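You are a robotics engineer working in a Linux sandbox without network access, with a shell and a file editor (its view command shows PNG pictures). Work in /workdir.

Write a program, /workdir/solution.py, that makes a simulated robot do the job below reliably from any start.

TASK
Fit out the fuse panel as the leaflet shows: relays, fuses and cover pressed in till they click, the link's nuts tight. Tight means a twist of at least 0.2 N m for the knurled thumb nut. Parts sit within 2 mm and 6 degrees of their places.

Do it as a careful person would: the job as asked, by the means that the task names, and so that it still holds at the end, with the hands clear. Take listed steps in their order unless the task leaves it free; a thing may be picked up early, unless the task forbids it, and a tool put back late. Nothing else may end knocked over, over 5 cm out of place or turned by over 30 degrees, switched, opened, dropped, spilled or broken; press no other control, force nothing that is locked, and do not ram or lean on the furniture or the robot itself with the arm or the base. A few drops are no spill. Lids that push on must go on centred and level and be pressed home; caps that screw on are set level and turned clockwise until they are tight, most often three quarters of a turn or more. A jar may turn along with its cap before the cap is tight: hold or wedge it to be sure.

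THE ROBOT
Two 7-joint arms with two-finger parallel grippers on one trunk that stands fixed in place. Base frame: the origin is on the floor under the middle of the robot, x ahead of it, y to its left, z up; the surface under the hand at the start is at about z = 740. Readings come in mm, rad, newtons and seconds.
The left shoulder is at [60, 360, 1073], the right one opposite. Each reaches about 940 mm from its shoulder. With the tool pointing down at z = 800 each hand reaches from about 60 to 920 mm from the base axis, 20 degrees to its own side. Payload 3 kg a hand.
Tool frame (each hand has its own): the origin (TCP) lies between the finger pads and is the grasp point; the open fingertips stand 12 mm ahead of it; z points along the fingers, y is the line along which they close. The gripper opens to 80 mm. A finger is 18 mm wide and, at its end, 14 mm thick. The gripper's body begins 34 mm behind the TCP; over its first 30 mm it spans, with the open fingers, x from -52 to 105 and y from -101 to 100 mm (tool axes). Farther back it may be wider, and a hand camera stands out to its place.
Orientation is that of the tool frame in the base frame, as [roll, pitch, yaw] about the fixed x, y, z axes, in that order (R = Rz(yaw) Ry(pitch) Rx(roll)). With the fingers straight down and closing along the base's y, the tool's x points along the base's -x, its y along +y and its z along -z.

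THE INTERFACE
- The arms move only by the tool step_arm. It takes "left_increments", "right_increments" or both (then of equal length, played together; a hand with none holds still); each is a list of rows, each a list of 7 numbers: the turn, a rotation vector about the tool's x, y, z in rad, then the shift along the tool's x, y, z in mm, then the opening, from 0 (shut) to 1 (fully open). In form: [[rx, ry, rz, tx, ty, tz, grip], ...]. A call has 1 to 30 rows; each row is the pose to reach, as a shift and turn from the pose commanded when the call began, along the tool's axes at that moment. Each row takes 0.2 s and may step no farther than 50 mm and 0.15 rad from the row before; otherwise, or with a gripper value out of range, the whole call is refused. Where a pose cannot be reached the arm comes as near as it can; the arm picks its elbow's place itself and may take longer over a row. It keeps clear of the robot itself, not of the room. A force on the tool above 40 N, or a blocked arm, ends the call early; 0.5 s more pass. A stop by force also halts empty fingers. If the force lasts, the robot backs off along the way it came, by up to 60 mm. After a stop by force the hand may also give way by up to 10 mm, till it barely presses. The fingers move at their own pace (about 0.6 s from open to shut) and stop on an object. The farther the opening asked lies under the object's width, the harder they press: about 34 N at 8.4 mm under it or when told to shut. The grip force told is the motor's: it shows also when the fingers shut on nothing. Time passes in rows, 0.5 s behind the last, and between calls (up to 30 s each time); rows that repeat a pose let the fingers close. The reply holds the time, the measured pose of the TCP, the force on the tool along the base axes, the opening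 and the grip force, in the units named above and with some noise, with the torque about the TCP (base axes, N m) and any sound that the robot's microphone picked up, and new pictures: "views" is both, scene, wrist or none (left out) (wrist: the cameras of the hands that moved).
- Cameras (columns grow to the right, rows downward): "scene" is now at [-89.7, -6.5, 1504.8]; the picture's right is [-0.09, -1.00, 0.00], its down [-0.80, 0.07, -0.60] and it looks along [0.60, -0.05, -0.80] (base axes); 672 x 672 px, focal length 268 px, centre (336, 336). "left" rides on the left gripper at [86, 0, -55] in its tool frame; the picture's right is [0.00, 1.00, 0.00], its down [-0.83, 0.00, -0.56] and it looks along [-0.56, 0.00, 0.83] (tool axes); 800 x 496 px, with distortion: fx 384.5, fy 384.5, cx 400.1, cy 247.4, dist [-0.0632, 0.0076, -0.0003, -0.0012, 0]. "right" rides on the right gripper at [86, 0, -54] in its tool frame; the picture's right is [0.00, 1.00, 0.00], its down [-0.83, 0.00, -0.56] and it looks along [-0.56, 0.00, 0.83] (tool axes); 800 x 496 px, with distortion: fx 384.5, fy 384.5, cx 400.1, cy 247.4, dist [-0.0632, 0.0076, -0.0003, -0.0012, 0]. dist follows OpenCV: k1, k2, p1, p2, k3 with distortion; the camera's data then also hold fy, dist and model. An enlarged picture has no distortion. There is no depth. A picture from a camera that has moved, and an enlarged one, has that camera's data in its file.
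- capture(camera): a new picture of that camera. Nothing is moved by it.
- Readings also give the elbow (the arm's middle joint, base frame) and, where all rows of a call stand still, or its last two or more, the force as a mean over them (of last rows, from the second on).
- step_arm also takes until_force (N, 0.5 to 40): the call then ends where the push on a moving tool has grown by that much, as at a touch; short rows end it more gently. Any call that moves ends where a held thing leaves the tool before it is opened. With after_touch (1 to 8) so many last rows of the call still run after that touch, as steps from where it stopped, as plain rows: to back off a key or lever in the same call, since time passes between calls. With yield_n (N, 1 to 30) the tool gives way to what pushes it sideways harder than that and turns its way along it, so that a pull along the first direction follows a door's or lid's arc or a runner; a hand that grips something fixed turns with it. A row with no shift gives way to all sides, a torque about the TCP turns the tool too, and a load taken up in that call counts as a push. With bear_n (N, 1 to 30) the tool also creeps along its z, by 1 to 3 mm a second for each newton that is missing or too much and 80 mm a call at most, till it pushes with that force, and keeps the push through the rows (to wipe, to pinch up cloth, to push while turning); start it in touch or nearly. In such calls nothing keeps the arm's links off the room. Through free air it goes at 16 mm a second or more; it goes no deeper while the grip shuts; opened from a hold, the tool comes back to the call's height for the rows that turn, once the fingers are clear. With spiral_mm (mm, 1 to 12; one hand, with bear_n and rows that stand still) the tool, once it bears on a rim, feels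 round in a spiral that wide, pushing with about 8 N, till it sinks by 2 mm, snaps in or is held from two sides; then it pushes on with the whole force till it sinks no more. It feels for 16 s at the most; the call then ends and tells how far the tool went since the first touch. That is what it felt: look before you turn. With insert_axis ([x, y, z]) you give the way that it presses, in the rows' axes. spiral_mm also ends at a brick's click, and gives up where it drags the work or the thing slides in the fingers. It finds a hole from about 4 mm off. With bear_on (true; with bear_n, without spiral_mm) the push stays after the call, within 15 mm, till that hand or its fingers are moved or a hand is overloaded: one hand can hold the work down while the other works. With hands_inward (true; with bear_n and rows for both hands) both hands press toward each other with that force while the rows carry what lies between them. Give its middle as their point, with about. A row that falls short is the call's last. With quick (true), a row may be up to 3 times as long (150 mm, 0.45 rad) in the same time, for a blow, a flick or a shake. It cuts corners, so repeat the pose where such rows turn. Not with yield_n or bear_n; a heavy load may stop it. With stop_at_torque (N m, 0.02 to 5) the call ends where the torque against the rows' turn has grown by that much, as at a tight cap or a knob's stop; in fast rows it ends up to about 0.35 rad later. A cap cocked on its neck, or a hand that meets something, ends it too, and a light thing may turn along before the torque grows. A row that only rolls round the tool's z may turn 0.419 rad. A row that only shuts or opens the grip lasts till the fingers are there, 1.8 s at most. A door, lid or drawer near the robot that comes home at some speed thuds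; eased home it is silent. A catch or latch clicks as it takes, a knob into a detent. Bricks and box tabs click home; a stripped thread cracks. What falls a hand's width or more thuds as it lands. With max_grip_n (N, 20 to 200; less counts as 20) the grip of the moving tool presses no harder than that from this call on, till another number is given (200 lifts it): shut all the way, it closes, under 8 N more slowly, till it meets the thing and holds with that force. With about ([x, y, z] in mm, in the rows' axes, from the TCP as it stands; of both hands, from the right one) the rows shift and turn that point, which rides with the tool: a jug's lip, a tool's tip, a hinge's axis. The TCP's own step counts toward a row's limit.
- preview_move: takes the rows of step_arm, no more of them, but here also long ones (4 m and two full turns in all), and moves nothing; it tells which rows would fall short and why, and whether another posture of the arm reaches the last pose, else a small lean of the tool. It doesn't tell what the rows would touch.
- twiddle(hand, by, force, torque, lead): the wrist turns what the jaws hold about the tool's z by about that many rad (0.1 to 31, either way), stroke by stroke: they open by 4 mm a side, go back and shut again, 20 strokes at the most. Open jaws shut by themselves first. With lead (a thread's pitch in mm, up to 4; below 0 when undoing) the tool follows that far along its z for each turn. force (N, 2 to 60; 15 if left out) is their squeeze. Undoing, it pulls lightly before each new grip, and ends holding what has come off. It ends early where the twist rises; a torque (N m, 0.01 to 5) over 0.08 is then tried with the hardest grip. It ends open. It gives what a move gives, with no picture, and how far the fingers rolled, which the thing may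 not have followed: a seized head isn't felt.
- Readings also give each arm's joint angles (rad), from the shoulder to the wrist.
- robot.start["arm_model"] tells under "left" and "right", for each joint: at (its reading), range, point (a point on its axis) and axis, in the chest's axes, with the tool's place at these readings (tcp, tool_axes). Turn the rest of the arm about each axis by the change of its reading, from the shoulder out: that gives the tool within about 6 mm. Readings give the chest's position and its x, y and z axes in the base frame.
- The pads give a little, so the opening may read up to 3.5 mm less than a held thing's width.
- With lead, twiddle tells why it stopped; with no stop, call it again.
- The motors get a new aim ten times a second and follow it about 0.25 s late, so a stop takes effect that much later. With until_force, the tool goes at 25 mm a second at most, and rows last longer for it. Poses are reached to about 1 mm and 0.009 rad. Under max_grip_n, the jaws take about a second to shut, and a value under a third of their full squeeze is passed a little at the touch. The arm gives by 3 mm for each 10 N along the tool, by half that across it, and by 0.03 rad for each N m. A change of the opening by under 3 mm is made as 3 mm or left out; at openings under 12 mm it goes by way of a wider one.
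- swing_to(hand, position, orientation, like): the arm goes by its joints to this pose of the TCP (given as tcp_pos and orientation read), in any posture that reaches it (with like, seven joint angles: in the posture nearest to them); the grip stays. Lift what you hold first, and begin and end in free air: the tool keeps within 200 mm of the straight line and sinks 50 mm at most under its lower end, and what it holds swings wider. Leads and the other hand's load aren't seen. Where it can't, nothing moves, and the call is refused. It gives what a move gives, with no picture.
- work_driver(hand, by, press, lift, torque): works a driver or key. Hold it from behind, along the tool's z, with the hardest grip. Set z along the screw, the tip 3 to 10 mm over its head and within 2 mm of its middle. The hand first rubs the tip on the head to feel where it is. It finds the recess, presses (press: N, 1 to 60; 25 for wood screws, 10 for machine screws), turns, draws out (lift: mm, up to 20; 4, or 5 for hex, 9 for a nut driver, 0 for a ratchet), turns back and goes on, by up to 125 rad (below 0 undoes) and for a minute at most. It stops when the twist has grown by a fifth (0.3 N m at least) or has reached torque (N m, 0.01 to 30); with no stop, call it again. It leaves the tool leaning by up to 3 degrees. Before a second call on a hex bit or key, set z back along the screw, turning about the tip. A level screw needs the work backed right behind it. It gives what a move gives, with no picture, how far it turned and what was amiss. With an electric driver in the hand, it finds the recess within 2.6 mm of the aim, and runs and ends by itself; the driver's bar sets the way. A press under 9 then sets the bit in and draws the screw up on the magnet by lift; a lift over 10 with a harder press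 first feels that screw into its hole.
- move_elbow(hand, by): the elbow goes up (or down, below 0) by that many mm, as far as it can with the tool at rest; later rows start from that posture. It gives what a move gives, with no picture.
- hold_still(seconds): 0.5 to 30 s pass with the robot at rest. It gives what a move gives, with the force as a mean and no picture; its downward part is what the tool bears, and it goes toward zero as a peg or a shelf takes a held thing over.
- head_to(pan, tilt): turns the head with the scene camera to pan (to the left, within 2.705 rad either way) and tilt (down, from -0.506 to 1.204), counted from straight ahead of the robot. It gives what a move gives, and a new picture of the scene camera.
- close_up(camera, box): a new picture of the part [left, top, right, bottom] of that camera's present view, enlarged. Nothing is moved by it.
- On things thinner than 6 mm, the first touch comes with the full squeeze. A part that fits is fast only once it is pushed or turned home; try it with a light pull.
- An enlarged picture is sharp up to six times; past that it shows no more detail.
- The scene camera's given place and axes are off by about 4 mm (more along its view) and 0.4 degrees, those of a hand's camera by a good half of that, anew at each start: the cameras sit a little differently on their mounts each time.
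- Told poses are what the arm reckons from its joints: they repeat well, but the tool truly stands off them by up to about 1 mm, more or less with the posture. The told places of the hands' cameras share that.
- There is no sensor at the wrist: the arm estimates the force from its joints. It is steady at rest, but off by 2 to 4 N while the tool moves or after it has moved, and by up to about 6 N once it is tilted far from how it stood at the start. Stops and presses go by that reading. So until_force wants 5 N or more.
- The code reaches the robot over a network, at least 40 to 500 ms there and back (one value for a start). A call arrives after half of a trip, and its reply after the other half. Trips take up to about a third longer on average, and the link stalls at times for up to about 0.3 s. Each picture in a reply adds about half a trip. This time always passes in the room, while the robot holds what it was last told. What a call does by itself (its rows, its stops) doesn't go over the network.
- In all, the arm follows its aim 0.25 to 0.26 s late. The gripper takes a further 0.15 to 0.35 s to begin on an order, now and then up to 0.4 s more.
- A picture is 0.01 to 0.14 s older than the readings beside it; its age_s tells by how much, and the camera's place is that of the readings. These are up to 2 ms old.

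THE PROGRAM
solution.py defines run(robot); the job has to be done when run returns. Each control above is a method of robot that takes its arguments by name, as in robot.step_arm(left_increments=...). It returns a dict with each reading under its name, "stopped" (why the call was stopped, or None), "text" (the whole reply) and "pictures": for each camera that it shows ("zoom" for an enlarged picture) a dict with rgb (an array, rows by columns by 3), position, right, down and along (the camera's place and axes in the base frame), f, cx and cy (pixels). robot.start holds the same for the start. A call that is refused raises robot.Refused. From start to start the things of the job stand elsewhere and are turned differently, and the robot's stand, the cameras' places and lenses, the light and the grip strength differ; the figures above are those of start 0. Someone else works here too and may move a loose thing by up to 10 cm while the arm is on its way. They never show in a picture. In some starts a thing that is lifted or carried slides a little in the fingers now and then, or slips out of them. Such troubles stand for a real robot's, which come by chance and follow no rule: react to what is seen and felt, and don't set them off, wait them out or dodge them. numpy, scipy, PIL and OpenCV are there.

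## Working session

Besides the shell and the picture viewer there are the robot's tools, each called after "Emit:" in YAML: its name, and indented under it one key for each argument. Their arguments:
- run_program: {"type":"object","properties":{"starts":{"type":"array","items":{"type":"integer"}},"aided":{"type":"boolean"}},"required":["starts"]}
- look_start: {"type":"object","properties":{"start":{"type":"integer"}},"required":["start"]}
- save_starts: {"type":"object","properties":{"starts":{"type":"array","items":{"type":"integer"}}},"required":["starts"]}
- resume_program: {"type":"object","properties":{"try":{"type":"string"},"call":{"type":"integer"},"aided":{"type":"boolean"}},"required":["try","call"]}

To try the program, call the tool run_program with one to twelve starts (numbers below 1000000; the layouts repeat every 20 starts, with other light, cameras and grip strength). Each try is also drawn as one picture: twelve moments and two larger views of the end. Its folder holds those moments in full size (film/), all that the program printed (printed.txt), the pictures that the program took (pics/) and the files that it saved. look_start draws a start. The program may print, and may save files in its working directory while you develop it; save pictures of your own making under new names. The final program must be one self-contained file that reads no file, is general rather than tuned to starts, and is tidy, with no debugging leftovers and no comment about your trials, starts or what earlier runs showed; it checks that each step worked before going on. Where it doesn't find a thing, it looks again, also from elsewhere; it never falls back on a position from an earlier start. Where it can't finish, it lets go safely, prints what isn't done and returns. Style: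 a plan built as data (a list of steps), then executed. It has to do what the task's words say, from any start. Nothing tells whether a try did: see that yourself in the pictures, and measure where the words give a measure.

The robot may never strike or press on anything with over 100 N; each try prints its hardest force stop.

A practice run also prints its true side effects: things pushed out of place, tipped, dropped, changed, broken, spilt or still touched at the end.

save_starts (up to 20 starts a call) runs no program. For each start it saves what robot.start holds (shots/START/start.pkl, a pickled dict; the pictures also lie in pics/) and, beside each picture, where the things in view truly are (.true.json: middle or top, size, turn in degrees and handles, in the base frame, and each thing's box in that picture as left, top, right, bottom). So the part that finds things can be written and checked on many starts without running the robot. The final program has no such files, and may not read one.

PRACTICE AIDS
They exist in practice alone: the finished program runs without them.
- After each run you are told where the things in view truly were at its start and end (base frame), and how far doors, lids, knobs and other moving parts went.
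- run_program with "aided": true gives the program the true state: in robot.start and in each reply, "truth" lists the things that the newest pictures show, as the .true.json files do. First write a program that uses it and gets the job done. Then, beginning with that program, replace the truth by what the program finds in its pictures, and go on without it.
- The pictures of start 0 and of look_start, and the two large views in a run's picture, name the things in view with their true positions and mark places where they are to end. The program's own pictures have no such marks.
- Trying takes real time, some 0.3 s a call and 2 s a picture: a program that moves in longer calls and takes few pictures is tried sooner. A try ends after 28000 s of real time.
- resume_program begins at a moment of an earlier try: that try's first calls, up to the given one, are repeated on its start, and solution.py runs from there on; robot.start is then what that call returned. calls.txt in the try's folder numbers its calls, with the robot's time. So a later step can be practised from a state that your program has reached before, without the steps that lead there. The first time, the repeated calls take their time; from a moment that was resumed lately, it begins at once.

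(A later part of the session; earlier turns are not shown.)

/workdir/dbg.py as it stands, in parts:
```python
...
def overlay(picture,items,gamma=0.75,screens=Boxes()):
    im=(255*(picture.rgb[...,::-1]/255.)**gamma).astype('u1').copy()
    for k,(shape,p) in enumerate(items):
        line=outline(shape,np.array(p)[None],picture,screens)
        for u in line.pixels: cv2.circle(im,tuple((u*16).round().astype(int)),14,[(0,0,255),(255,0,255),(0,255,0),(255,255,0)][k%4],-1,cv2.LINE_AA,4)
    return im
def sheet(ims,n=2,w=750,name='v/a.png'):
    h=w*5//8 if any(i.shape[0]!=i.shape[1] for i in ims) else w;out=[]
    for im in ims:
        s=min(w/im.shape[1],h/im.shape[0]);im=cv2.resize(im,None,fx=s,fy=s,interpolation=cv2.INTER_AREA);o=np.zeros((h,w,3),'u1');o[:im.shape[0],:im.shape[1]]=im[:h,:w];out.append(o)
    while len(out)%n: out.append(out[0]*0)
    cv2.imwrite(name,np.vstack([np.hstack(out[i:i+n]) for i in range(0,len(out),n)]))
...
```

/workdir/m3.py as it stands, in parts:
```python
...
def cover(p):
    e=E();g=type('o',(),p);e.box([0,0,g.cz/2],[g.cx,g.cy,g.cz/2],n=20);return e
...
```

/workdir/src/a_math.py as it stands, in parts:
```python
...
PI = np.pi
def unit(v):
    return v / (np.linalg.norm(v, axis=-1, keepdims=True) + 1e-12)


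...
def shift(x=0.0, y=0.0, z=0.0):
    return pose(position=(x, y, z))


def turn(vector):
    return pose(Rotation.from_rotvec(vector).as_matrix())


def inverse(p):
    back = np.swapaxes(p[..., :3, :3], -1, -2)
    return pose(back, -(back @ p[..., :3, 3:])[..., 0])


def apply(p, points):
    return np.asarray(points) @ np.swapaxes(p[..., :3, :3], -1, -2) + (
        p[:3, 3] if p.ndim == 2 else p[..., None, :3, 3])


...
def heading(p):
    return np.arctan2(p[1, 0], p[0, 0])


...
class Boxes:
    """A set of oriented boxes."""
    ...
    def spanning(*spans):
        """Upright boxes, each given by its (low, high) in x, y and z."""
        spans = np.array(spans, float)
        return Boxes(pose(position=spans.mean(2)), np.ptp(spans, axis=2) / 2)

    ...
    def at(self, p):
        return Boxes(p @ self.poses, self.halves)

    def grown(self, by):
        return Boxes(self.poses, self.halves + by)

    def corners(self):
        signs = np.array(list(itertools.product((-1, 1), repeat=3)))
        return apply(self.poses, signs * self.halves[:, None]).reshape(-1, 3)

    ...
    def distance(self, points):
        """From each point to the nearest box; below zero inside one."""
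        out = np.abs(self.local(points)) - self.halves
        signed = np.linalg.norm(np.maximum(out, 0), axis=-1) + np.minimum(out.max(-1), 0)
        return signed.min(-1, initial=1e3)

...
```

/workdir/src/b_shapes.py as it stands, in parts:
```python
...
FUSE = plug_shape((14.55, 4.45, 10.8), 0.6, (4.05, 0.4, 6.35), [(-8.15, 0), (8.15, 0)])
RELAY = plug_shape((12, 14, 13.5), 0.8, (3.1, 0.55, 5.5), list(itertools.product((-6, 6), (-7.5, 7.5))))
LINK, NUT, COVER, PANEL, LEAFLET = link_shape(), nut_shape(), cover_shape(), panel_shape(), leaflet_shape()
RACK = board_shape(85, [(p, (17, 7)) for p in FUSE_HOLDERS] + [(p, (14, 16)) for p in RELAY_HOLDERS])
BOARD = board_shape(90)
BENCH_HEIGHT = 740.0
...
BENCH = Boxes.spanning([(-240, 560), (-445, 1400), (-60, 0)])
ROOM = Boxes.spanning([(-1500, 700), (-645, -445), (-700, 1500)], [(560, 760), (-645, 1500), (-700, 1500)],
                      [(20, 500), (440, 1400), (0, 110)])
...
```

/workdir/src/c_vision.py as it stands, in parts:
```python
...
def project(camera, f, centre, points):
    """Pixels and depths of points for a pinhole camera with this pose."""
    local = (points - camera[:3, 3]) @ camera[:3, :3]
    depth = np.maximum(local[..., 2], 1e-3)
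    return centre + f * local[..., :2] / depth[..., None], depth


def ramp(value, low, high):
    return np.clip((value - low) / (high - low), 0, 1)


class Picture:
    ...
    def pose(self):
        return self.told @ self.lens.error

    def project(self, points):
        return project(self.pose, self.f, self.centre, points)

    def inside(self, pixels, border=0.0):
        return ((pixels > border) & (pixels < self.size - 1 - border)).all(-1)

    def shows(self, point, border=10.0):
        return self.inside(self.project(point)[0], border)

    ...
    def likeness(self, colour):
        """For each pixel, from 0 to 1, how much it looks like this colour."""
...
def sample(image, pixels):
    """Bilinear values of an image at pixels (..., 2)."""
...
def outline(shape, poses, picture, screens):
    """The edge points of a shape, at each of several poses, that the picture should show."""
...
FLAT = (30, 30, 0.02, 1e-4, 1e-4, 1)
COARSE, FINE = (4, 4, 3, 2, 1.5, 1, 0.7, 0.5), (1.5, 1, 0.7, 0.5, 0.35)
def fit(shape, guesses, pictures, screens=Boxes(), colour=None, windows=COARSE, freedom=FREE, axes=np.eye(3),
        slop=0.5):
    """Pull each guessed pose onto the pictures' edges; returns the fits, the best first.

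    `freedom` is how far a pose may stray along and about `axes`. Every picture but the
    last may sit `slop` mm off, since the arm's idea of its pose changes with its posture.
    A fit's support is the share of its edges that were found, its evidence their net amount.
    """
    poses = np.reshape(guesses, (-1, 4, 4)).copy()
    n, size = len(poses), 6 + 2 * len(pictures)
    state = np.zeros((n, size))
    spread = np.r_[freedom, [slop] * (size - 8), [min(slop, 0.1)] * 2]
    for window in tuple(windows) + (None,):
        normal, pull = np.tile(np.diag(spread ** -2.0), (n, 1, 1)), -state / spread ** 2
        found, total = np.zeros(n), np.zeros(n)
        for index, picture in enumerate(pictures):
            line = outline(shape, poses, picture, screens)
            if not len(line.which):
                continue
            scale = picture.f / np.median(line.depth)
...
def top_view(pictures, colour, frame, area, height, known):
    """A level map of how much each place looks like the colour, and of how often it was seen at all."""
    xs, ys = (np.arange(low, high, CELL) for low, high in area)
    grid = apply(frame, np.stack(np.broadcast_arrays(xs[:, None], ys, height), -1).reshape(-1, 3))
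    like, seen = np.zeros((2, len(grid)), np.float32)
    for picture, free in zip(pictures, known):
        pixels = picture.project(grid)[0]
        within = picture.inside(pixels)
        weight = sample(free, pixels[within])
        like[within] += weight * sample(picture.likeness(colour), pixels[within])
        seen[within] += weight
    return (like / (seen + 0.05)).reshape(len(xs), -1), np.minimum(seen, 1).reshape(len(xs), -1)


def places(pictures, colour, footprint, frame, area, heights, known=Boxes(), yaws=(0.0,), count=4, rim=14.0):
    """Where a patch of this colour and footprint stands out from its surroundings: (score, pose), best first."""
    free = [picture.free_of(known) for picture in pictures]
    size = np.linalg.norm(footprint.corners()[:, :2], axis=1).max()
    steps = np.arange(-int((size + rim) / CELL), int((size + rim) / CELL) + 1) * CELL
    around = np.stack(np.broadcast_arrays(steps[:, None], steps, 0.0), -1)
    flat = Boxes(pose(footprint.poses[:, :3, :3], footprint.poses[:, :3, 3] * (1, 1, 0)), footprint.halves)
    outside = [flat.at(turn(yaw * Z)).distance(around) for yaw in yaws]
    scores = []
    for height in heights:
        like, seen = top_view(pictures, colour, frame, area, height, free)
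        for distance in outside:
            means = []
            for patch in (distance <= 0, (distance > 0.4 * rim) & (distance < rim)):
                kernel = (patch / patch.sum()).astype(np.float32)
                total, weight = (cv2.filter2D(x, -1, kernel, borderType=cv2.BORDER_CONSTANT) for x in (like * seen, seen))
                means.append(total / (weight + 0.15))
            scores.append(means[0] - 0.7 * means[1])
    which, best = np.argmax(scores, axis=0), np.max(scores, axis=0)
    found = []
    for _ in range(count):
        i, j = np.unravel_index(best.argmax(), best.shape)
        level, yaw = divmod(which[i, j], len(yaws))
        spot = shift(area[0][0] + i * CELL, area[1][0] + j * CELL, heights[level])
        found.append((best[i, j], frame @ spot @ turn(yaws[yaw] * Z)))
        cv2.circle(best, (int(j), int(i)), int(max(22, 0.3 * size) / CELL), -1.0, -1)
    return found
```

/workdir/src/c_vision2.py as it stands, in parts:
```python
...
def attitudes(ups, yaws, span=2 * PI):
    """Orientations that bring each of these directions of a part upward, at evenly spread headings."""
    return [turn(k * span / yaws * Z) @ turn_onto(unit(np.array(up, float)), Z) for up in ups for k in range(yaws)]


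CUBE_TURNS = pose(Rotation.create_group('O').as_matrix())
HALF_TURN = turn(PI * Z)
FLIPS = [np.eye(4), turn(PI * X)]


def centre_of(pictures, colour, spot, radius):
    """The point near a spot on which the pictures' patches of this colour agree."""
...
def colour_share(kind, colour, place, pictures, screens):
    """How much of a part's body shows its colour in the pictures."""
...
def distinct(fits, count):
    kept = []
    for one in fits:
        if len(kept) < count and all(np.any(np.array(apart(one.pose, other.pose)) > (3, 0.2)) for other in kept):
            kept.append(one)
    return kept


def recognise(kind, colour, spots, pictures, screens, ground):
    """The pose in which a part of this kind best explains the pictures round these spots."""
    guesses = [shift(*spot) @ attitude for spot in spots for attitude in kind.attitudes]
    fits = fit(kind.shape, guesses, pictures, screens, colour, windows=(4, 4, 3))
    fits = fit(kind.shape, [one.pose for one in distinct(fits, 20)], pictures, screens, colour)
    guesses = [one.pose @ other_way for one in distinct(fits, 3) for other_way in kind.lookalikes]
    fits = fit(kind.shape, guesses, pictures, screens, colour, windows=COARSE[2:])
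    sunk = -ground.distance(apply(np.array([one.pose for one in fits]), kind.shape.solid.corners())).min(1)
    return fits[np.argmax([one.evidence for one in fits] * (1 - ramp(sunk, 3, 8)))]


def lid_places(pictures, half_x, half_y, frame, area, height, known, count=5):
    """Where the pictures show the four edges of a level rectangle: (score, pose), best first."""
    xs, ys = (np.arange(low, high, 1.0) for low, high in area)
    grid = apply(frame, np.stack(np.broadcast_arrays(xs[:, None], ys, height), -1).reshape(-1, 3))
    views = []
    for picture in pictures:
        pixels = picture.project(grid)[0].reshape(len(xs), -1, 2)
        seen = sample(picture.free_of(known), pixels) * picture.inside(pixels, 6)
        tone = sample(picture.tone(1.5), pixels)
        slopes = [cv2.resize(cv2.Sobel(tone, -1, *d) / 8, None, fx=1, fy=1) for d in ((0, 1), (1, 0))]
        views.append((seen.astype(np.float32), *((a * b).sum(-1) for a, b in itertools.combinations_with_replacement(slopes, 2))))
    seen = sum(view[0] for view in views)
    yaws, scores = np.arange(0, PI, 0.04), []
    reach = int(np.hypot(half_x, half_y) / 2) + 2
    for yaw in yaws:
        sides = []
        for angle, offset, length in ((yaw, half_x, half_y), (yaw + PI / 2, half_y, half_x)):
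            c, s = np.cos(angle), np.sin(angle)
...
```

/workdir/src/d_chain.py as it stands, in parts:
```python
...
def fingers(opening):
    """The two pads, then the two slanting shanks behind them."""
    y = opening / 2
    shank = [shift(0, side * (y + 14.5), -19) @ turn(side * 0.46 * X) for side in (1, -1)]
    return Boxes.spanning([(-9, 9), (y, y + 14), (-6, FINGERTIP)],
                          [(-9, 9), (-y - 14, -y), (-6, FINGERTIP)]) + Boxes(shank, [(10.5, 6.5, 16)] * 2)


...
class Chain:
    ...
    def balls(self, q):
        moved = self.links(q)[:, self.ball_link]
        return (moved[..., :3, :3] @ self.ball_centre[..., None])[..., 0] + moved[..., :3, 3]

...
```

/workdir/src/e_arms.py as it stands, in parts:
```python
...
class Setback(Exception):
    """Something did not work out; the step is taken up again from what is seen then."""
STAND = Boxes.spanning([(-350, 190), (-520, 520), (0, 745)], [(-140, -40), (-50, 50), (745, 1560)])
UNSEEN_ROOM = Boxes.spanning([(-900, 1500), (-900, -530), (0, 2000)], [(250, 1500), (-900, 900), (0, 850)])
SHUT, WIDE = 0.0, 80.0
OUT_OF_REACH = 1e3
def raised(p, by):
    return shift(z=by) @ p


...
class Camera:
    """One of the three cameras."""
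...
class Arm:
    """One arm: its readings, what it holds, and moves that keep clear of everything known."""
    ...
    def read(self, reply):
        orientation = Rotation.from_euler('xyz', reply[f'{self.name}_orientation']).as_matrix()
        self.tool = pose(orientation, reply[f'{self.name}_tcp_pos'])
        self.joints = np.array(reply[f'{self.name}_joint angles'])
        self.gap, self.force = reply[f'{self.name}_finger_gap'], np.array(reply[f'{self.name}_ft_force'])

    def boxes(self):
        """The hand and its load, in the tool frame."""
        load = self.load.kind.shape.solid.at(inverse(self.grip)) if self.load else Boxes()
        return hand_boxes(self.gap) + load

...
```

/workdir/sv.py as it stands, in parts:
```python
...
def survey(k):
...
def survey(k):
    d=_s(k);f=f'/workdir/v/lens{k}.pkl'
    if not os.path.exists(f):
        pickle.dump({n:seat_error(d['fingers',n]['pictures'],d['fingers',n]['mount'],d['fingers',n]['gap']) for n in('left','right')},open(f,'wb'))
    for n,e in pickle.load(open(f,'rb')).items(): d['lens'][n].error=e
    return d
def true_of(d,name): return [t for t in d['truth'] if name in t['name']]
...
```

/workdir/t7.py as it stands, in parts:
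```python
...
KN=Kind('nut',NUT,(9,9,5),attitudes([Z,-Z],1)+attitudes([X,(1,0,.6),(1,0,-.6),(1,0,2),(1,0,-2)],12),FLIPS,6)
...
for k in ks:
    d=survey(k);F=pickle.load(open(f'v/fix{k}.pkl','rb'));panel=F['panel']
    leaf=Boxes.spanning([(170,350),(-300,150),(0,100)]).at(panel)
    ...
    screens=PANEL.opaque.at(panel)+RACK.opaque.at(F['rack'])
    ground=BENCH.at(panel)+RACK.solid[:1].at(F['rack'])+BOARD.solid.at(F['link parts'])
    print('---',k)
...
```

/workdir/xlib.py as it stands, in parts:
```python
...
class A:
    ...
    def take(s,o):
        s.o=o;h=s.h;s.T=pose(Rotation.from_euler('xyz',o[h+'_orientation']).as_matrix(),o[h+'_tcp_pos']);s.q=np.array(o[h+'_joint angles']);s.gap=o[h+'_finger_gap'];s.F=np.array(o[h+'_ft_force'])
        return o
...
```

```bash
cd /workdir && export OMP_NUM_THREADS=1 OPENBLAS_NUM_THREADS=1 && cat >> dbg.py <<'E'
def crops(ps,items,c,r=30,size=260,screens=Boxes()):
    out=[]
    for p in ps:
        if not p.shows(c): continue
        u,dep=p.project(c);s=size/(2*r*p.f/dep);M=np.array([[s,0,size/2-s*u[0]],[0,s,size/2-s*u[1]]])
        im=cv2.warpAffine((255*(p.rgb[...,::-1]/255.)**0.6).astype('u1'),M,(size,size),flags=cv2.INTER_CUBIC)
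        for k,(shape,q) in enumerate(items):
            for v in outline(shape,np.array(q)[None],p,screens).pixels: cv2.circle(im,tuple(((M@np.r_[v,1])*16).round().astype(int)),14,[(0,0,255),(255,0,255),(0,255,0),(255,255,0)][k%4],-1,cv2.LINE_AA,4)
        out.append(im)
    return out
E
python - <<'E'
s=open('t7.py').read()
exec(s[:s.index('ks=')])
ims=[]
for k in (1,9,6):
    d=survey(k);F=pickle.load(open(f'v/fix{k}.pkl','rb'));panel=F['panel']
    screens=PANEL.opaque.at(panel)+RACK.opaque.at(F['rack']);ground=BENCH.at(panel)+BOARD.solid.at(F['link parts'])
    for T in true_of(d,'nut'):
        c=np.array(T['centre']);ps=[p for p in d['right']+d['mid'] if p.shows(c)]
        c=centre_of(ps,'black',c,22);b=recognise(KN,'black',[c],ps,screens,ground)
        print(k,T,b.support,b.pose[:3,2],c-b.pose[:3,3])
        if b.support<0.7: ims+=(crops(ps,[(NUT,b.pose)],c,28,300)+[np.zeros((300,300,3),'u1')]*5)[:5]
sheet(ims,5,300)
E
```

```text
1 {'name': 'knurled thumb nut', 'centre': [543.0, -271.0, 751.0], 'size': [26.0, 26.0, 22.0], 'yaw': 49.0, 'tilt': 0, 'foot_top_z': [740.0, 762.0]} 0.5386182141477779 [-0.02 -0.23  0.97] [-0.28 -3.1  -4.19]
1 {'name': 'knurled thumb nut', 'centre': [664.0, -225.0, 755.0], 'size': [26.0, 26.0, 22.0], 'yaw': -31.0, 'tilt': 152, 'foot_top_z': [737.0, 773.0]} 0.3915775814615693 [ 0.08 -0.1  -0.99] [-0.63  4.08 -4.77]
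9 {'name': 'knurled thumb nut', 'centre': [595.0, -416.0, 757.0], 'size': [26.0, 26.0, 22.0], 'yaw': -65.0, 'tilt': 0, 'foot_top_z': [746.0, 768.0]} 0.8026990391624133 [0.01 0.01 1.  ] [-0.6  -2.67 -2.32]
9 {'name': 'knurled thumb nut', 'centre': [738.0, -224.0, 755.0], 'size': [26.0, 26.0, 22.0], 'yaw': -28.0, 'tilt': 151, 'foot_top_z': [737.0, 774.0]} 0.4053936524951899 [-0.5   0.17 -0.85] [ 0.1   1.93 -0.15]
6 {'name': 'knurled thumb nut', 'centre': [580.0, -373.0, 756.0], 'size': [26.0, 26.0, 22.0], 'yaw': 174.0, 'tilt': 147, 'foot_top_z': [739.0, 773.0]} 0.5304172513717601 [-0.    0.62 -0.78] [ 2.65  2.42 -4.12]
6 {'name': 'knurled thumb nut', 'centre': [462.0, -581.0, 751.0], 'size': [26.0, 26.0, 22.0], 'yaw': 84.0, 'tilt': 180, 'foot_top_z': [740.0, 762.0]} 0.7192401549182609 [-0.01 -0.01 -1.  ] [-0.24 -0.05 -4.05]
```

View /workdir/v/a.png

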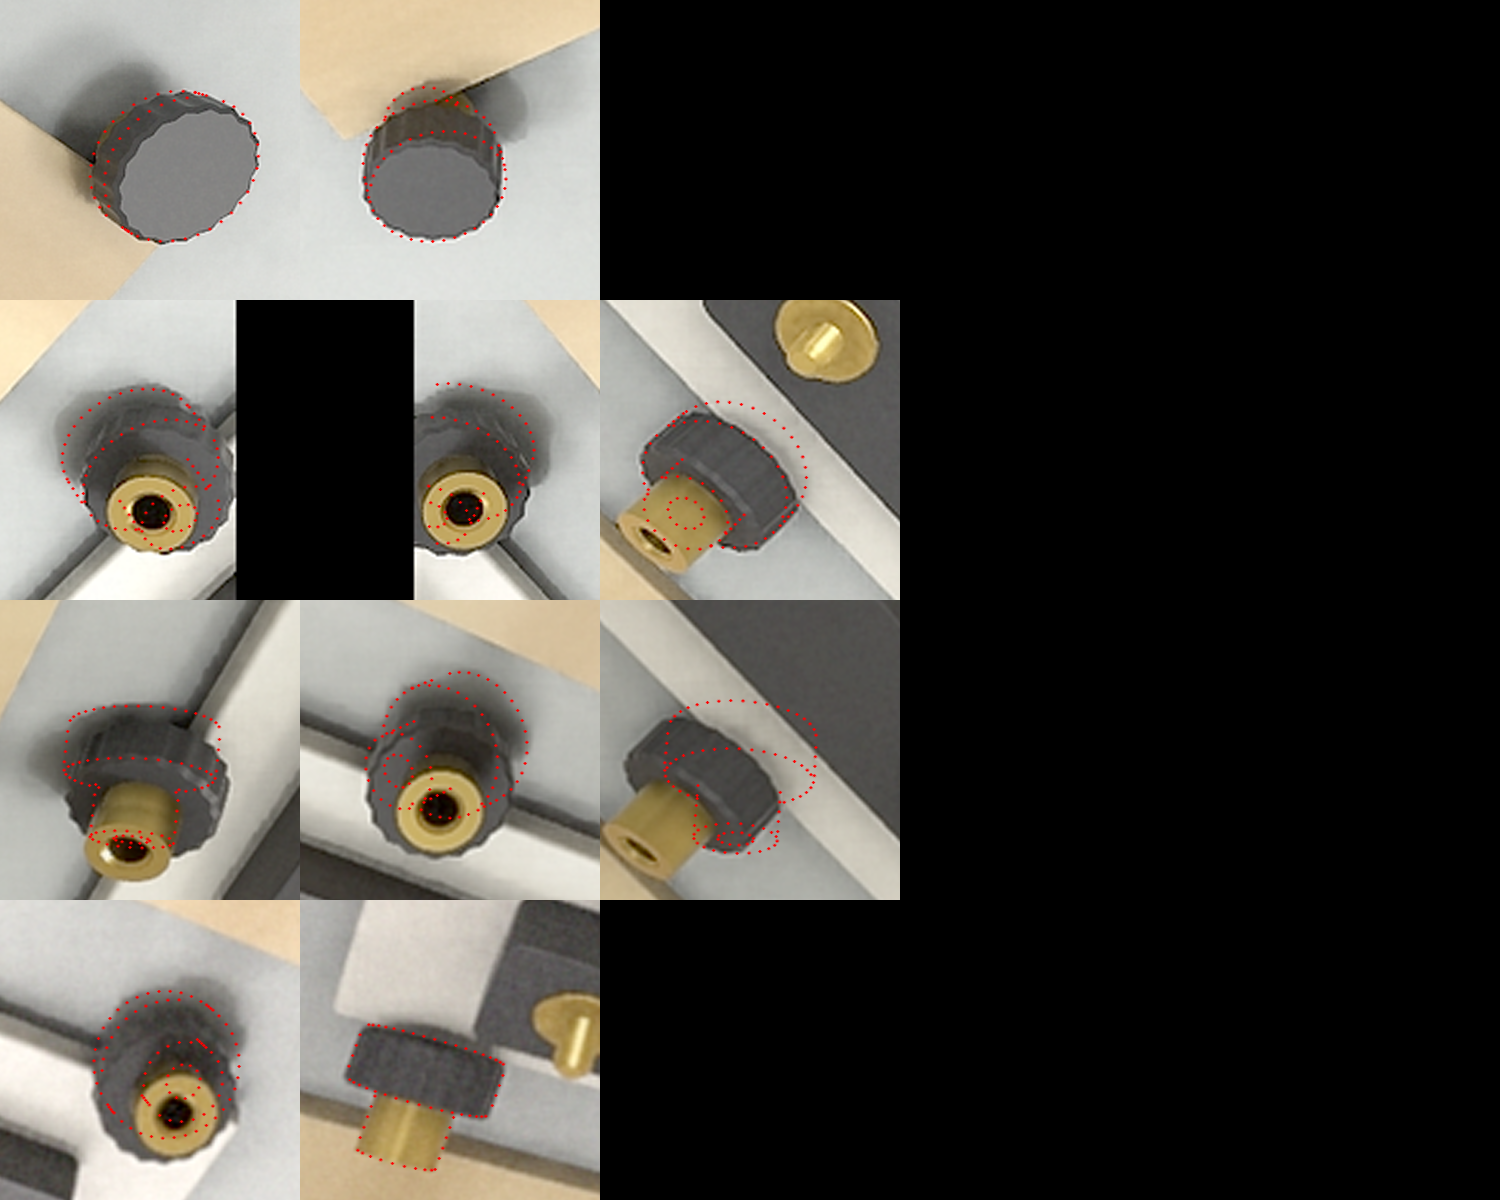

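```bash
cd /workdir && export OMP_NUM_THREADS=1 OPENBLAS_NUM_THREADS=1 && python - <<'E'
exec(open('sv.py').read())
ims=[]
for k in (6,15,18):
    d=survey(k);T=true_of(d,'leaflet')[0];print(T)
    L=shift(*T['centre'][:2],739)@turn(np.radians(T['yaw']+90)*Z)@shift(-96.5)
    ims+=[overlay(p,[(LEAFLET,L)]) for p in(d['scene0'][0],d['left'][3],d['mid'][1])]
sheet(ims,3,530)
E
```

```text
{'name': 'fuse panel leaflet', 'centre': [890.0, -240.0, 873.0], 'size': [420.0, 193.0, 265.0], 'yaw': -90.0, 'tilt': 0, 'foot_top_z': [740.0, 1005.0]}
{'name': 'fuse panel leaflet', 'centre': [1033.0, -102.0, 873.0], 'size': [420.0, 193.0, 265.0], 'yaw': -89.0, 'tilt': 0, 'foot_top_z': [740.0, 1005.0]}
{'name': 'fuse panel leaflet', 'centre': [891.0, -194.0, 873.0], 'size': [420.0, 193.0, 265.0], 'yaw': -97.0, 'tilt': 0, 'foot_top_z': [740.0, 1005.0]}
```

View /workdir/v/a.png

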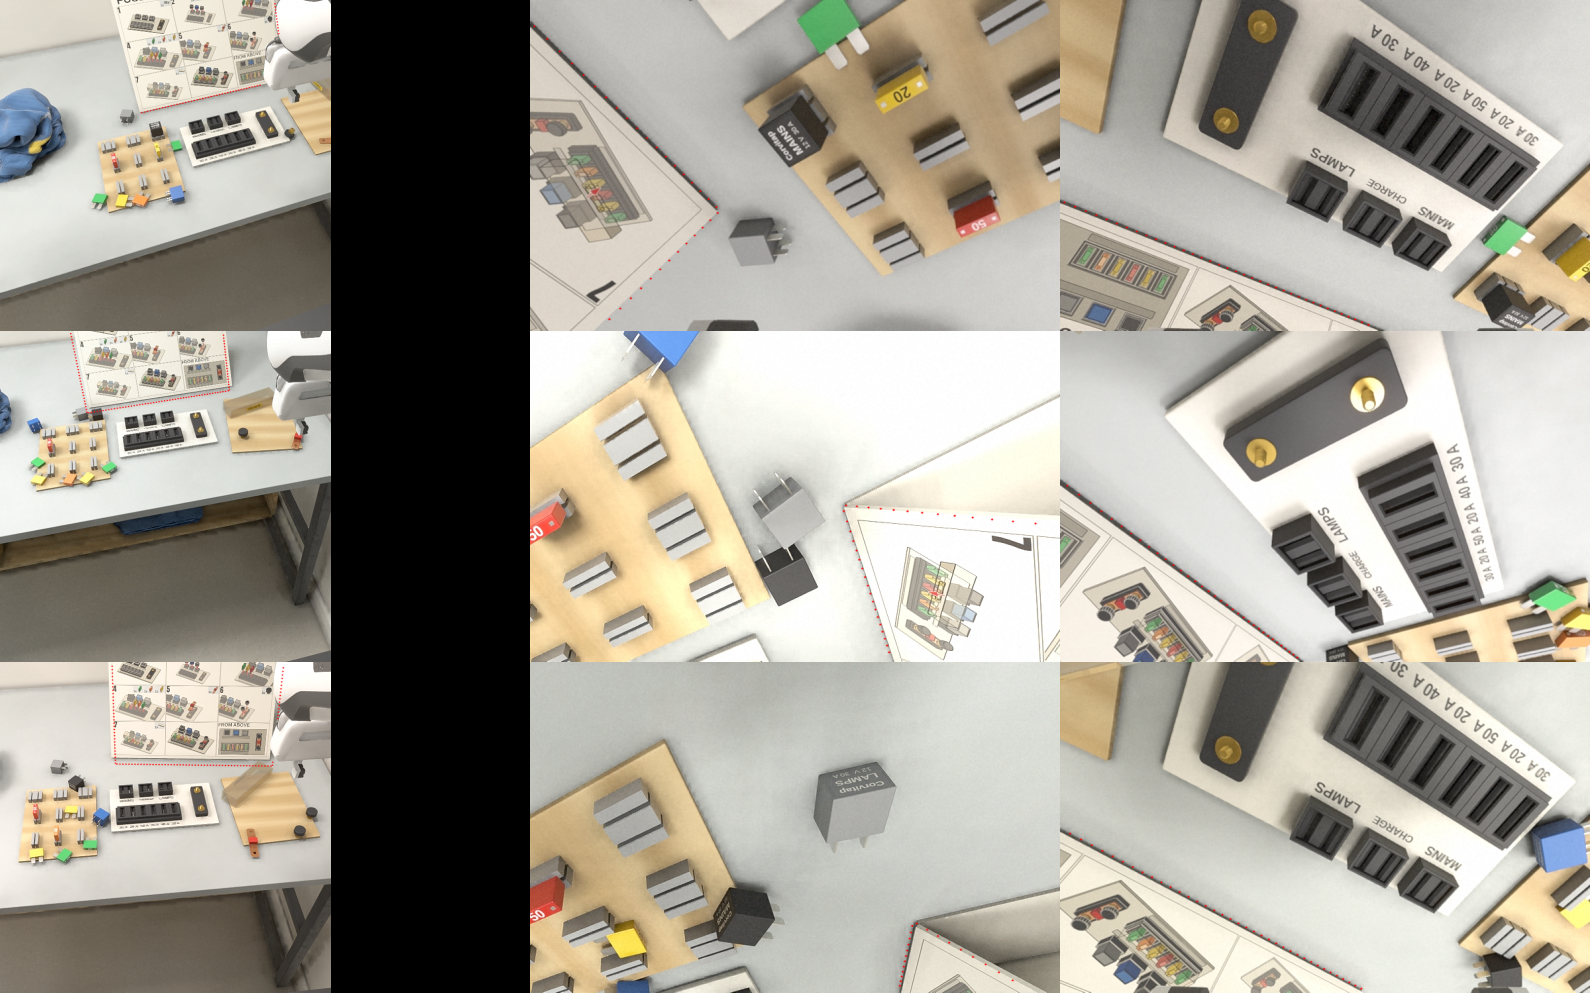

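```bash
cd /workdir && export OMP_NUM_THREADS=1 OPENBLAS_NUM_THREADS=1 && python - <<'E'
s=open('src/c_vision.py').read()
s=s.replace('''    return (like / (seen + 0.05)).reshape(len(xs), -1), np.minimum(seen, 1).reshape(len(xs), -1)''','''    often = np.minimum(seen / min(2, len(pictures)), 1) ** 2
    return (like / (seen + 0.05)).reshape(len(xs), -1), often.reshape(len(xs), -1)''')
s=s.replace('''            means = []
            for patch in (distance <= 0, (distance > 0.4 * rim) & (distance < rim)):
                kernel = (patch / patch.sum()).astype(np.float32)
                total, weight = (cv2.filter2D(x, -1, kernel, borderType=cv2.BORDER_CONSTANT) for x in (like * seen, seen))
                means.append(total / (weight + 0.15))
            scores.append(means[0] - 0.7 * means[1])
''','''            within, beyond = distance <= 0, (distance > 0.5 * rim) & (distance < rim)
            scores.append(mean_over(within, like * seen) / (mean_over(within, seen) + 0.2)
                          - (mean_over(beyond, like * seen) + 0.05) / (mean_over(beyond, seen) + 0.1))
''')
s=s.replace('''def places(pictures''','''def mean_over(patch, image):
    return cv2.filter2D(image, -1, (patch / patch.sum()).astype(np.float32), borderType=cv2.BORDER_CONSTANT)


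def places(pictures''')
s=s.replace("spread = np.r_[freedom, [slop] * (size - 8), [min(slop, 0.1)] * 2]","spread = np.r_[freedom, np.where(np.arange(6, size) < size - 2, slop, min(slop, 0.1))]")
open('src/c_vision.py','w').write(s)

s=open('src/c_vision2.py').read()
a=s.index("def recognise");b=s.index("def lid_places")
s=s[:a]+'''def shaken(p, by, count):
    """Poses strewn round this one by about `by` mm."""
    sixes = DICE.normal(size=(count, 6)) * by * np.repeat([1, 0.08], 3)
    return [shift(*six[:3]) @ p @ turn(six[3:]) for six in sixes]


def recognise(kind, colour, spot, pictures, screens, ground):
    """The pose in which a part of this kind best explains the pictures round a spot."""
    guesses = [shift(*(spot + spread * DICE.normal(size=3))) @ attitude
               for spread in (0, 3) for attitude in kind.attitudes]
    fits = fit(kind.shape, guesses, pictures, screens, colour, windows=(4, 4, 3))
    fits = fit(kind.shape, [one.pose for one in distinct(fits, 20)], pictures, screens, colour)
    for attempt in range(4):
        guesses = [one.pose @ other_way for one in distinct(fits, 2) for other_way in kind.lookalikes]
        guesses += [p for one in distinct(fits, 4) for p in [one.pose] + shaken(one.pose, 2.5, 8)]
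        fits = fit(kind.shape, guesses, pictures, screens, colour, windows=COARSE[2:])
        sunk = -ground.distance(apply(np.array([one.pose for one in fits]), kind.shape.solid.corners())).min(1)
        fits = [fits[k] for k in np.argsort([-one.evidence for one in fits] * (1 - ramp(sunk, 4, 9)))]
        if not 0.3 + 0.08 * attempt < fits[0].support < 0.75 - 0.04 * attempt:
            break
    return fits[0]


'''+s[b:]
s=s.replace("CUBE_TURNS =","DICE = np.random.default_rng(0)\nCUBE_TURNS =").replace("FLIPS = [np.eye(4), turn(PI * X)]\n","")
s=s.replace("cv2.resize(cv2.Sobel(tone, -1, *d) / 8, None, fx=1, fy=1)","cv2.Sobel(tone, -1, *d) / 8")
open('src/c_vision2.py','w').write(s)
E
cat > src/f_kinds.py <<'E'
# ---------------------------------------------------------------- the kinds of part

class Kind:
    """One kind of part: its shape, half the size of its coloured body, and the ways it may lie."""

    def __init__(self, name, shape, body, attitudes, lookalikes):
        self.name, self.shape, self.body = name, shape, np.array(body)
        self.attitudes, self.lookalikes = attitudes, lookalikes


TIPPED = [(0.5, 1, 0), (-0.5, 1, 0), (0, 1, 0.5), (0, 1, -0.5)]
FUSE_KIND = Kind('fuse', FUSE, (14.55, 4.45, 10.8), attitudes([X, Y, Z, (0, 1, 1.3), (1.3, 1, 0)] + TIPPED, 8, PI),
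                 CUBE_TURNS)
RELAY_KIND = Kind('relay', RELAY, (12, 14, 13.5), attitudes([X, Y, Z, (1, 1, 1)] + TIPPED, 8, PI), CUBE_TURNS)
NUT_KIND = Kind('thumb nut', NUT, (9, 9, 5),
                attitudes([Z, -Z], 4) + attitudes([X, (1, 0, 0.6), (1, 0, -0.6), (1, 0, 2), (1, 0, -2)], 12),
                [turn(PI * X)])
LINK_KIND = Kind('battery link', LINK, (6.9, 9.4, 5), attitudes([Z, -Z, Y, (0.25, 0, 1), (-0.25, 0, 1)], 18, PI),
                 [turn(k * PI / 2 * X) for k in range(4)])
COVER_KIND = Kind('cover', COVER, (22.2, 75, 14.6), [], [])


class Part:
    """A part: where it was last seen (None if that is not known), and its seat in the panel once fitted."""

    def __init__(self, kind, colour):
        self.kind, self.colour = kind, colour
        self.pose = self.seat = None

    def __str__(self):
        return f'{self.colour} {self.kind.name}'

    def solid(self):
        return self.kind.shape.solid.at(self.pose)


E
cat > src/g_cell.py <<'E'
# ---------------------------------------------------------------- the workplace

SPOT = Boxes.spanning([(-8, 8), (-8, 8), (-1, 1)])
PLAIN_FIRST = ('green', 'yellow', 'orange', 'red', 'blue', 'black', 'grey', 'clear')
RECOGNISED = 0.55
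ON_BENCH = (30, 30, 1.5, 1e-4, 1e-4, 1)


def total(groups):
    return sum(groups, Boxes())


class Cell:
    """The robot, the bench and everything on it."""

    def __init__(self, robot, parts):
        self.robot, self.parts = robot, parts
        self.arms = self.left, self.right = Arm(self, 'left'), Arm(self, 'right')
        self.left.other, self.right.other = self.right, self.left
        self.scene = Camera(self, 'scene')
        self.bench = self.panel = self.rack = self.board = self.leaflet = None

    def call(self, control, **arguments):
        reply = getattr(self.robot, control)(**arguments)
        for arm in self.arms:
            arm.read(reply)
        return reply

    def robot_boxes(self, camera):
        return total((fingers(arm.gap) if camera is arm.camera else arm.boxes()).at(arm.tool) for arm in self.arms)

    def furniture(self):
        """The big things; where one has not been seen yet, all the room that it may take."""
        if self.bench is None:
            arm = self.right
            outmost = min(arm.boxes().at(arm.tool).corners()[:, 1].min(),
                          (arm.chain.balls(arm.joints)[0, :, 1] - arm.chain.ball_radius).min())
            return STAND + UNSEEN_BENCH + UNSEEN_WALL.at(shift(y=min(-530, outmost - 10)))
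        leaflet = UNSEEN_LEAFLET.at(self.bench) if self.leaflet is None else LEAFLET.solid.at(self.leaflet)
        return STAND + (BENCH + ROOM).at(self.bench) + leaflet

    def fixtures(self):
        return [(shape, p) for shape, p in ((PANEL, self.panel), (RACK, self.rack), (BOARD, self.board))
                if p is not None]

    def placed(self, but=None):
        """The parts whose places are known, apart from those in the hands."""
        return [part for part in self.parts if part.pose is not None and part is not but]

    def obstacles(self, but=None):
        return (self.furniture() + total(shape.solid.at(p) for shape, p in self.fixtures())
                + total(part.solid() for part in self.placed(but)))

    def screens(self, but=None):
        return (total(shape.opaque.at(p) for shape, p in self.fixtures())
                + total(part.kind.shape.opaque.at(part.pose) for part in self.placed(but)))

    def ground(self):
        return BENCH.at(self.bench) + total(shape.solid[:1].at(p) for shape, p in self.fixtures())

    def set_panel(self, p):
        self.panel = p
        for part in self.parts:
            if part.seat is not None:
                part.pose = p @ part.seat

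    # ---- finding the fixtures

    def spot_panel(self, pictures):
        """The panel's rough place, by its black blocks in the scene camera's picture."""
        (score, p), = places(pictures, 'black', PANEL.solid[1:7], shift(z=BENCH_HEIGHT), ((300, 1000), (-500, 300)),
                             (17,), yaws=np.arange(-12, 13) * 0.04, count=1, rim=22)
        if score < 0.3:
            raise Setback('the panel is not in sight')
        self.bench = raised(p, -17)

    def find_fixture(self, shape, colour, patch, height, pictures, near, reach, swing):
        """Fit a flat thing that lies within `reach` mm and `swing` rad of a pose."""
        area = [(-reach - half, reach + half) for half in shape.solid.halves[0, :2]]
        found = places(pictures, colour, patch, near, area, (height,), yaws=np.arange(-swing, swing, 0.03), count=2)
        guesses = [raised(p, -height) @ shift(x, y) for _, p in found for x in (-4, 0, 4) for y in (-4, 0, 4)]
        best = fit(shape, guesses, pictures, self.screens_for(shape), colour, freedom=ON_BENCH)[0]
        if best.support < 0.35:
            raise Setback('the panel or one of the boards is not made out')
        return best.pose

    def screens_for(self, shape):
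        return total(part.kind.shape.opaque.at(part.pose) for part in self.placed())

    def find_panel(self, pictures):
        near = self.bench if self.panel is None else self.panel
        self.set_panel(self.find_fixture(PANEL, 'black', PANEL.solid[1:7], 20, pictures, near, 60, 0.2))

    def find_board(self, shape, side, pictures):
        return self.find_fixture(shape, 'wood', shape.solid[:1], 6, pictures, self.bench @ shift(-20, 255 * side), 90, 0.4)

    def find_leaflet(self, pictures):
        """First its lower edge, then its ends."""
        flat = dict(freedom=FLAT, slop=1.5)
        guesses = [self.bench @ shift(x, -30) @ turn(yaw * Z)
                   for x in range(120, 200, 6) for yaw in np.arange(-5, 6) * 0.03]
        fits = fit(LEAFLET, guesses, pictures, windows=(4, 3, 2, 1), **flat)
        guesses = [one.pose @ shift(y=y) for one in distinct(fits, 2) for y in range(-130, 131, 5)]
        self.leaflet = fit(LEAFLET, guesses, pictures, windows=(3, 2, 1, 0.7), **flat)[0].pose

    # ---- finding the parts

    def accounted_for(self):
        """The things that could be taken for a part, as far as they are known."""
        return (total(shape.solid[1:].at(p) for shape, p in self.fixtures()) + LEAFLET.solid.at(self.leaflet).grown(4)
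                + total(part.solid() for part in self.placed()).grown(1))

    def pick_out(self, wanted, pictures, area):
        """Give as many of the wanted parts as these pictures show in an area of the bench their poses."""
        for colour in PLAIN_FIRST:
            missing = [part for part in wanted if part.colour == colour and part.pose is None]
            if missing and colour == 'clear':
                self.pick_out_cover(missing[0], pictures, area)
            elif missing:
                self.pick_out_colour(missing, pictures, area)

    def pick_out_colour(self, missing, pictures, area):
        colour = missing[0].colour
        kinds = list({part.kind.name: part.kind for part in self.parts if part.colour == colour}.values())
        spots = places(pictures, colour, SPOT, self.bench, area, (6, 14, 22, 30), self.accounted_for(),
                       count=len(missing) + 6, rim=30)
        for score, spot in spots:
            showing = [picture for picture in pictures if picture.shows(spot[:3, 3])]
            taken = total(part.solid() for part in self.placed()).distance(spot[:3, 3]) < 2
            if score < 0.12 or all(part.pose is not None for part in missing):
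                return
            if taken or len(showing) < 2:
                continue
            centre, screens = centre_of(showing, colour, spot[:3, 3], 20), self.screens()
            fits = {kind: recognise(kind, colour, centre, showing, screens, self.ground()) for kind in kinds}
            kind = max(kinds, key=lambda kind: fits[kind].support)
            p = fits[kind].pose
            free = (total(part.solid() for part in self.placed()) + self.accounted_for()).distance(p[:3, 3]) > 1
            share = colour_share(kind, colour, p, showing, screens)
            DEBUG(colour, kind.name, round(float(score), 2), p[:3, 3], round(fits[kind].support, 2), round(share, 2), free)
            if fits[kind].support > RECOGNISED and share > 0.25 and free:
                for part in [part for part in missing if part.kind is kind and part.pose is None][:1]:
                    part.pose = self.rested(kind, p)

    def rested(self, kind, p):
        """The pose, let down or lifted onto the ground if it is close to that."""
        above = self.ground().distance(apply(p, kind.shape.solid.corners())).min()
        return raised(p, -above) if above < 1.5 else p

    def pick_out_cover(self, cover, pictures, area):
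        known, screens = self.accounted_for() + PANEL.solid[:1].at(self.panel), self.screens()
        fits = []
        for lying, (half_x, half_z) in ((np.eye(4), COVER_KIND.body[::2]), (turn(PI / 2 * Y), COVER_KIND.body[::-2])):
            found = lid_places(pictures, half_x, 75, self.bench, area, 2 * half_z + 3, known)
            guesses = [p @ shift(x, y, z - half_z) @ turn(tilt * X) @ lying for _, p in found
                       for z, tilt in ((-3, 0), (3, 0), (0, 0.04), (0, -0.04))
                       for x, y in ((0, 0), (3, 0), (-3, 0), (0, 4), (0, -4))]
            fits += fit(COVER, guesses, pictures, screens, windows=COARSE[2:])
            best = max(fits, key=lambda one: one.evidence)
            if best.support > 0.45:
                break
        labels = [(label_share(best.pose @ way, pictures), k) for k, way in enumerate(COVER_WAYS)]
        DEBUG('cover', round(best.support, 2), np.array(labels)[:, 0])
        if best.support > 0.4 and max(labels)[0] > 0.2:
            cover.pose = self.rested(cover.kind, best.pose @ COVER_WAYS[max(labels)[1]])


COVER_WAYS = [np.eye(4), HALF_TURN, turn(PI * X), turn(PI * Y)]


def label_share(cover, pictures):
    """How yellow the place of the cover's label is, in the picture that shows it best."""
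    points = apply(cover, np.array(list(itertools.product([-22.2], np.linspace(-24, 24, 25), np.linspace(2, 11, 7)))))
    shares = [0.0]
    for picture in pictures:
        pixels = picture.project(points)[0]
        if unit(picture.pose[:3, 3] - points.mean(0)) @ cover[:3, 0] < -0.12:
            shares.append((sample(picture.likeness('yellow'), pixels) * picture.inside(pixels)).mean())
    return max(shares)


def DEBUG(*a):
    pass


E
python - <<'E'
s=open('/workdir/src/e_arms.py').read()
s=s.replace('''UNSEEN_ROOM = Boxes.spanning([(-900, 1500), (-900, -530), (0, 2000)], [(250, 1500), (-900, 900), (0, 850)])
''','''UNSEEN_BENCH = Boxes.spanning([(250, 1500), (-900, 900), (0, 850)])
UNSEEN_WALL = Boxes.spanning([(-900, 1500), (-400, 0), (0, 2000)])
UNSEEN_LEAFLET = Boxes.spanning([(135, 360), (-330, 290), (0, 10)]) + Boxes(
    shift(135, -20) @ turn(0.47 * Y) @ shift(40, 0, 150), (40, 310, 150))
''')
open('/workdir/src/e_arms.py','w').write(s)
E
cat > t8.py <<'E'
exec(open('sv.py').read())
LOG=[]
def DEBUG(*a): LOG.append(a)
OFF={'fuse':6.35,'relay':5.5,'thumb nut':6,'battery link':1.5,'cover':0}
def fake(k):
    d=survey(k)
    c=Cell.__new__(Cell)
    c.parts=[Part(RELAY_KIND,x) for x in('black','blue','grey')]+[Part(FUSE_KIND,x) for x in('green','yellow','red','yellow','orange','green')]+[Part(LINK_KIND,'red'),Part(NUT_KIND,'black'),Part(NUT_KIND,'black'),Part(COVER_KIND,'clear')]
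    c.bench=c.panel=c.rack=c.board=c.leaflet=None
    return d,c
for k in map(int,sys.argv[1:]):
    d,c=fake(k);t=time.time();LOG.clear()
    c.spot_panel(d['scene0']);c.find_panel(d['mid'])
    p=d['scene0'][0];p.lens.error=inverse(p.told)@shift(*(c.panel-c.bench)[:2,3])@p.told
    c.bench=c.panel
    c.rack=c.find_board(RACK,1,d['left']);c.board=c.find_board(BOARD,-1,d['right'])
    c.find_leaflet(d['scene0']+d['left']+d['right']+d['mid'])
    T=true_of(d,'leaflet')[0];print(k,'leaflet',apply(c.leaflet,(96.5,0,0))[:2]-T['centre'][:2],f"{np.degrees(heading(c.leaflet))-90-T['yaw']:.1f}",f'{time.time()-t:.0f}s',end=' ')
    c.pick_out(c.parts[:9],d['left']+d['mid'],((-235,230),(60,440)))
    c.pick_out(c.parts[9:],d['right']+d['mid'],((-235,230),(-440,-60)))
    bad=False
    for part in c.parts:
        if part.pose is None: print('MISSING',part,end=' ');bad=True;continue
        T=[x for x in true_of(d,part.kind.name) if part.kind not in(FUSE_KIND,RELAY_KIND) or part.colour in x['name']]
        T=[x for x in T if 'board' not in x['name'] and 'panel' not in x['name']]
        if not T: print('?',end=' ');continue
        cen=apply(part.pose,(0,0,-OFF[part.kind.name]));x=min(T,key=lambda x:np.linalg.norm(cen-x['centre']));e=np.linalg.norm(cen-x['centre']+Z*1.3)
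        print(f'{e:.1f}'+('!'+str(part) if e>2.5 else ''),end=' ');bad|=e>2.5
    print(f'{time.time()-t:.0f}s',len(LOG),'minsup',min([l[4] for l in LOG if len(l)>4 and l[4]>0.55]),'cover',[l[1:] for l in LOG if l[0]=='cover'])
    if bad:
        for l in LOG:
            if len(l)>4 and l[4]<0.68: print('   ',*l)
    pickle.dump(dict(bench=c.bench,panel=c.panel,rack=c.rack,board=c.board,leaflet=c.leaflet,parts=[p.pose for p in c.parts]),open(f'v/world{k}.pkl','wb'))
    sys.stdout.flush()
E
(python t8.py 0 1 2 3 4 > v/o1.txt 2>&1 &  python t8.py 5 6 7 8 9 > v/o2.txt 2>&1; wait); cat v/o1.txt v/o2.txt
```

```text
0 leaflet [ 2.88 -0.44] 0.2 13s 0.8 1.3 0.7 0.9 0.6 0.6 1.2 0.7 0.9 0.7 0.6 0.7 MISSING clear cover 93s 13 minsup 0.69 cover [(np.float64(0.76), array([0.15, 0.  , 0.1 , 0.  ]))]
1 leaflet [ 3.71 -0.29] -0.0 10s 1.0 0.7 MISSING grey relay 1.4 2.1 0.7 1.0 0.9 0.8 2.0 2.1 1.7 1.0 89s 18 minsup 0.65 cover [(np.float64(0.8), array([0.34, 0.  , 0.36, 0.  ]))]
    yellow fuse 0.45 [552.12 191.05 736.26] 0.38 0.5 True
    grey relay 0.57 [689.81  88.34 736.49] 0.2 0.77 True
    grey relay 0.47 [800.08  42.85 743.34] 0.27 0.73 False
    grey relay 0.45 [768.89 278.24 776.46] 0.17 0.71 True
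    grey relay 0.42 [787.8  117.86 753.86] 0.26 0.96 True
    grey relay 0.38 [606.68  73.99 747.73] 0.23 0.46 True
    black thumb nut 0.62 [ 542.54 -271.7   757.77] 0.67 0.63 True
    black thumb nut 0.57 [ 663.54 -220.86  749.58] 0.65 0.58 True
2 leaflet [ 2.25 -3.15] 0.2 8s 1.1 0.9 MISSING grey relay 1.4 0.8 1.9 2.5 2.3 0.8 1.8 1.1 1.6 1.3 55s 19 minsup 0.73 cover [(np.float64(0.7), array([0.  , 0.49, 0.  , 0.33]))]
    grey relay 0.53 [637.88 252.72 737.5 ] 0.28 0.71 True
    grey relay 0.51 [333.01  79.45 752.34] 0.47 0.76 True
    grey relay 0.5 [599.97 251.44 750.08] 0.2 0.42 True
    grey relay 0.5 [697.13 182.84 739.87] 0.26 0.73 False
    grey relay 0.49 [723.95 308.59 737.62] 0.15 0.82 True
    grey relay 0.44 [761.05 297.91 739.57] 0.21 0.88 True
    grey relay 0.43 [729.   296.24 739.67] 0.18 0.92 True
3 leaflet [3.7  0.46] -0.0 7s 1.4 0.8 1.0 0.2 0.6 1.5 0.5 1.4 0.5 1.0 0.4 1.5 MISSING clear cover 54s 19 minsup 0.64 cover [(np.float64(0.73), array([0., 0., 0., 0.]))]
    grey relay 0.51 [374.97  92.81 742.57] 0.37 0.92 True
    grey relay 0.5 [404.27 112.93 770.09] 0.25 0.88 True
    grey relay 0.49 [754.67 295.2  745.75] 0.17 0.85 True
    grey relay 0.48 [558.16  46.83 740.81] 0.2 0.57 True
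    grey relay 0.46 [488.1  127.92 741.54] 0.18 0.56 True
    grey relay 0.45 [837.06 302.57 737.65] 0.16 0.87 True
    grey relay 0.44 [749.75 103.71 750.32] 0.64 0.85 True
4 leaflet [ 2.77 -0.71] -0.1 7s 0.7 0.6 1.0 0.4 0.8 1.0 0.4 1.0 0.7 0.7 1.3 MISSING black thumb nut MISSING clear cover 55s 16 minsup 0.69 cover [(np.float64(0.8), array([0., 0., 0., 0.]))]
    black thumb nut 0.22 [ 406.03 -495.36  732.85] 0.39 0.11 True
5 leaflet [ 2.96 -1.18] 0.1 12s 1.7 0.7 1.6 2.2 1.0 1.1 0.7 1.0 0.8 1.7 1.7 1.6 MISSING clear cover 83s 13 minsup 0.57 cover [(np.float64(0.65), array([0., 0., 0., 0.]))]
    grey relay 0.48 [890.51 176.28 750.13] 0.57 0.89 True
6 leaflet [ 2.64 -1.83] -0.1 9s 1.6 1.0 1.2 0.9 0.5 1.6 0.9 0.2 0.6 1.1 2.4 1.5 0.7 94s 18 minsup 0.56 cover [(np.float64(0.63), array([0.  , 0.58, 0.  , 0.34]))]
7 leaflet [ 2.01 -0.03] 0.2 8s 0.7 1.1 0.3 1.0 0.6 1.5 0.9 2.2 0.7 0.7 1.0 0.7 1.5 67s 15 minsup 0.58 cover [(np.float64(0.74), array([0.  , 0.38, 0.  , 0.52]))]
8 leaflet [ 3.57 -0.93] 0.2 7s 2.1 0.9 2.0 0.9 1.1 0.6 1.1 1.0 1.1 1.0 1.3 1.3 0.5 57s 14 minsup 0.67 cover [(np.float64(0.71), array([0.  , 0.43, 0.  , 0.27]))]
9 leaflet [1.55 0.19] -0.3 7s 1.5 1.0 MISSING grey relay 0.9 0.7 0.9 0.9 0.7 0.9 2.0 1.7 MISSING black thumb nut MISSING clear cover 71s 22 minsup 0.69 cover [(np.float64(0.84), array([0., 0., 0., 0.]))]
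    grey relay 0.54 [851.75 285.09 749.53] 0.14 0.89 True
    grey relay 0.53 [581.68 135.41 740.62] 0.23 0.73 True
    grey relay 0.47 [835.73  81.59 742.2 ] 0.28 0.75 True
    grey relay 0.41 [580.87 134.51 733.3 ] 0.26 0.77 True
    black thumb nut 0.57 [ 737.6  -222.83  744.67] 0.41 0.73 True
    black relay 0.43 [ 488.41 -306.48  757.24] 0.37 0.82 True
    black thumb nut 0.33 [ 735.3  -191.47  752.4 ] 0.42 0.8 False
    black relay 0.28 [ 477.8  -306.4   748.85] 0.4 0.85 True
```

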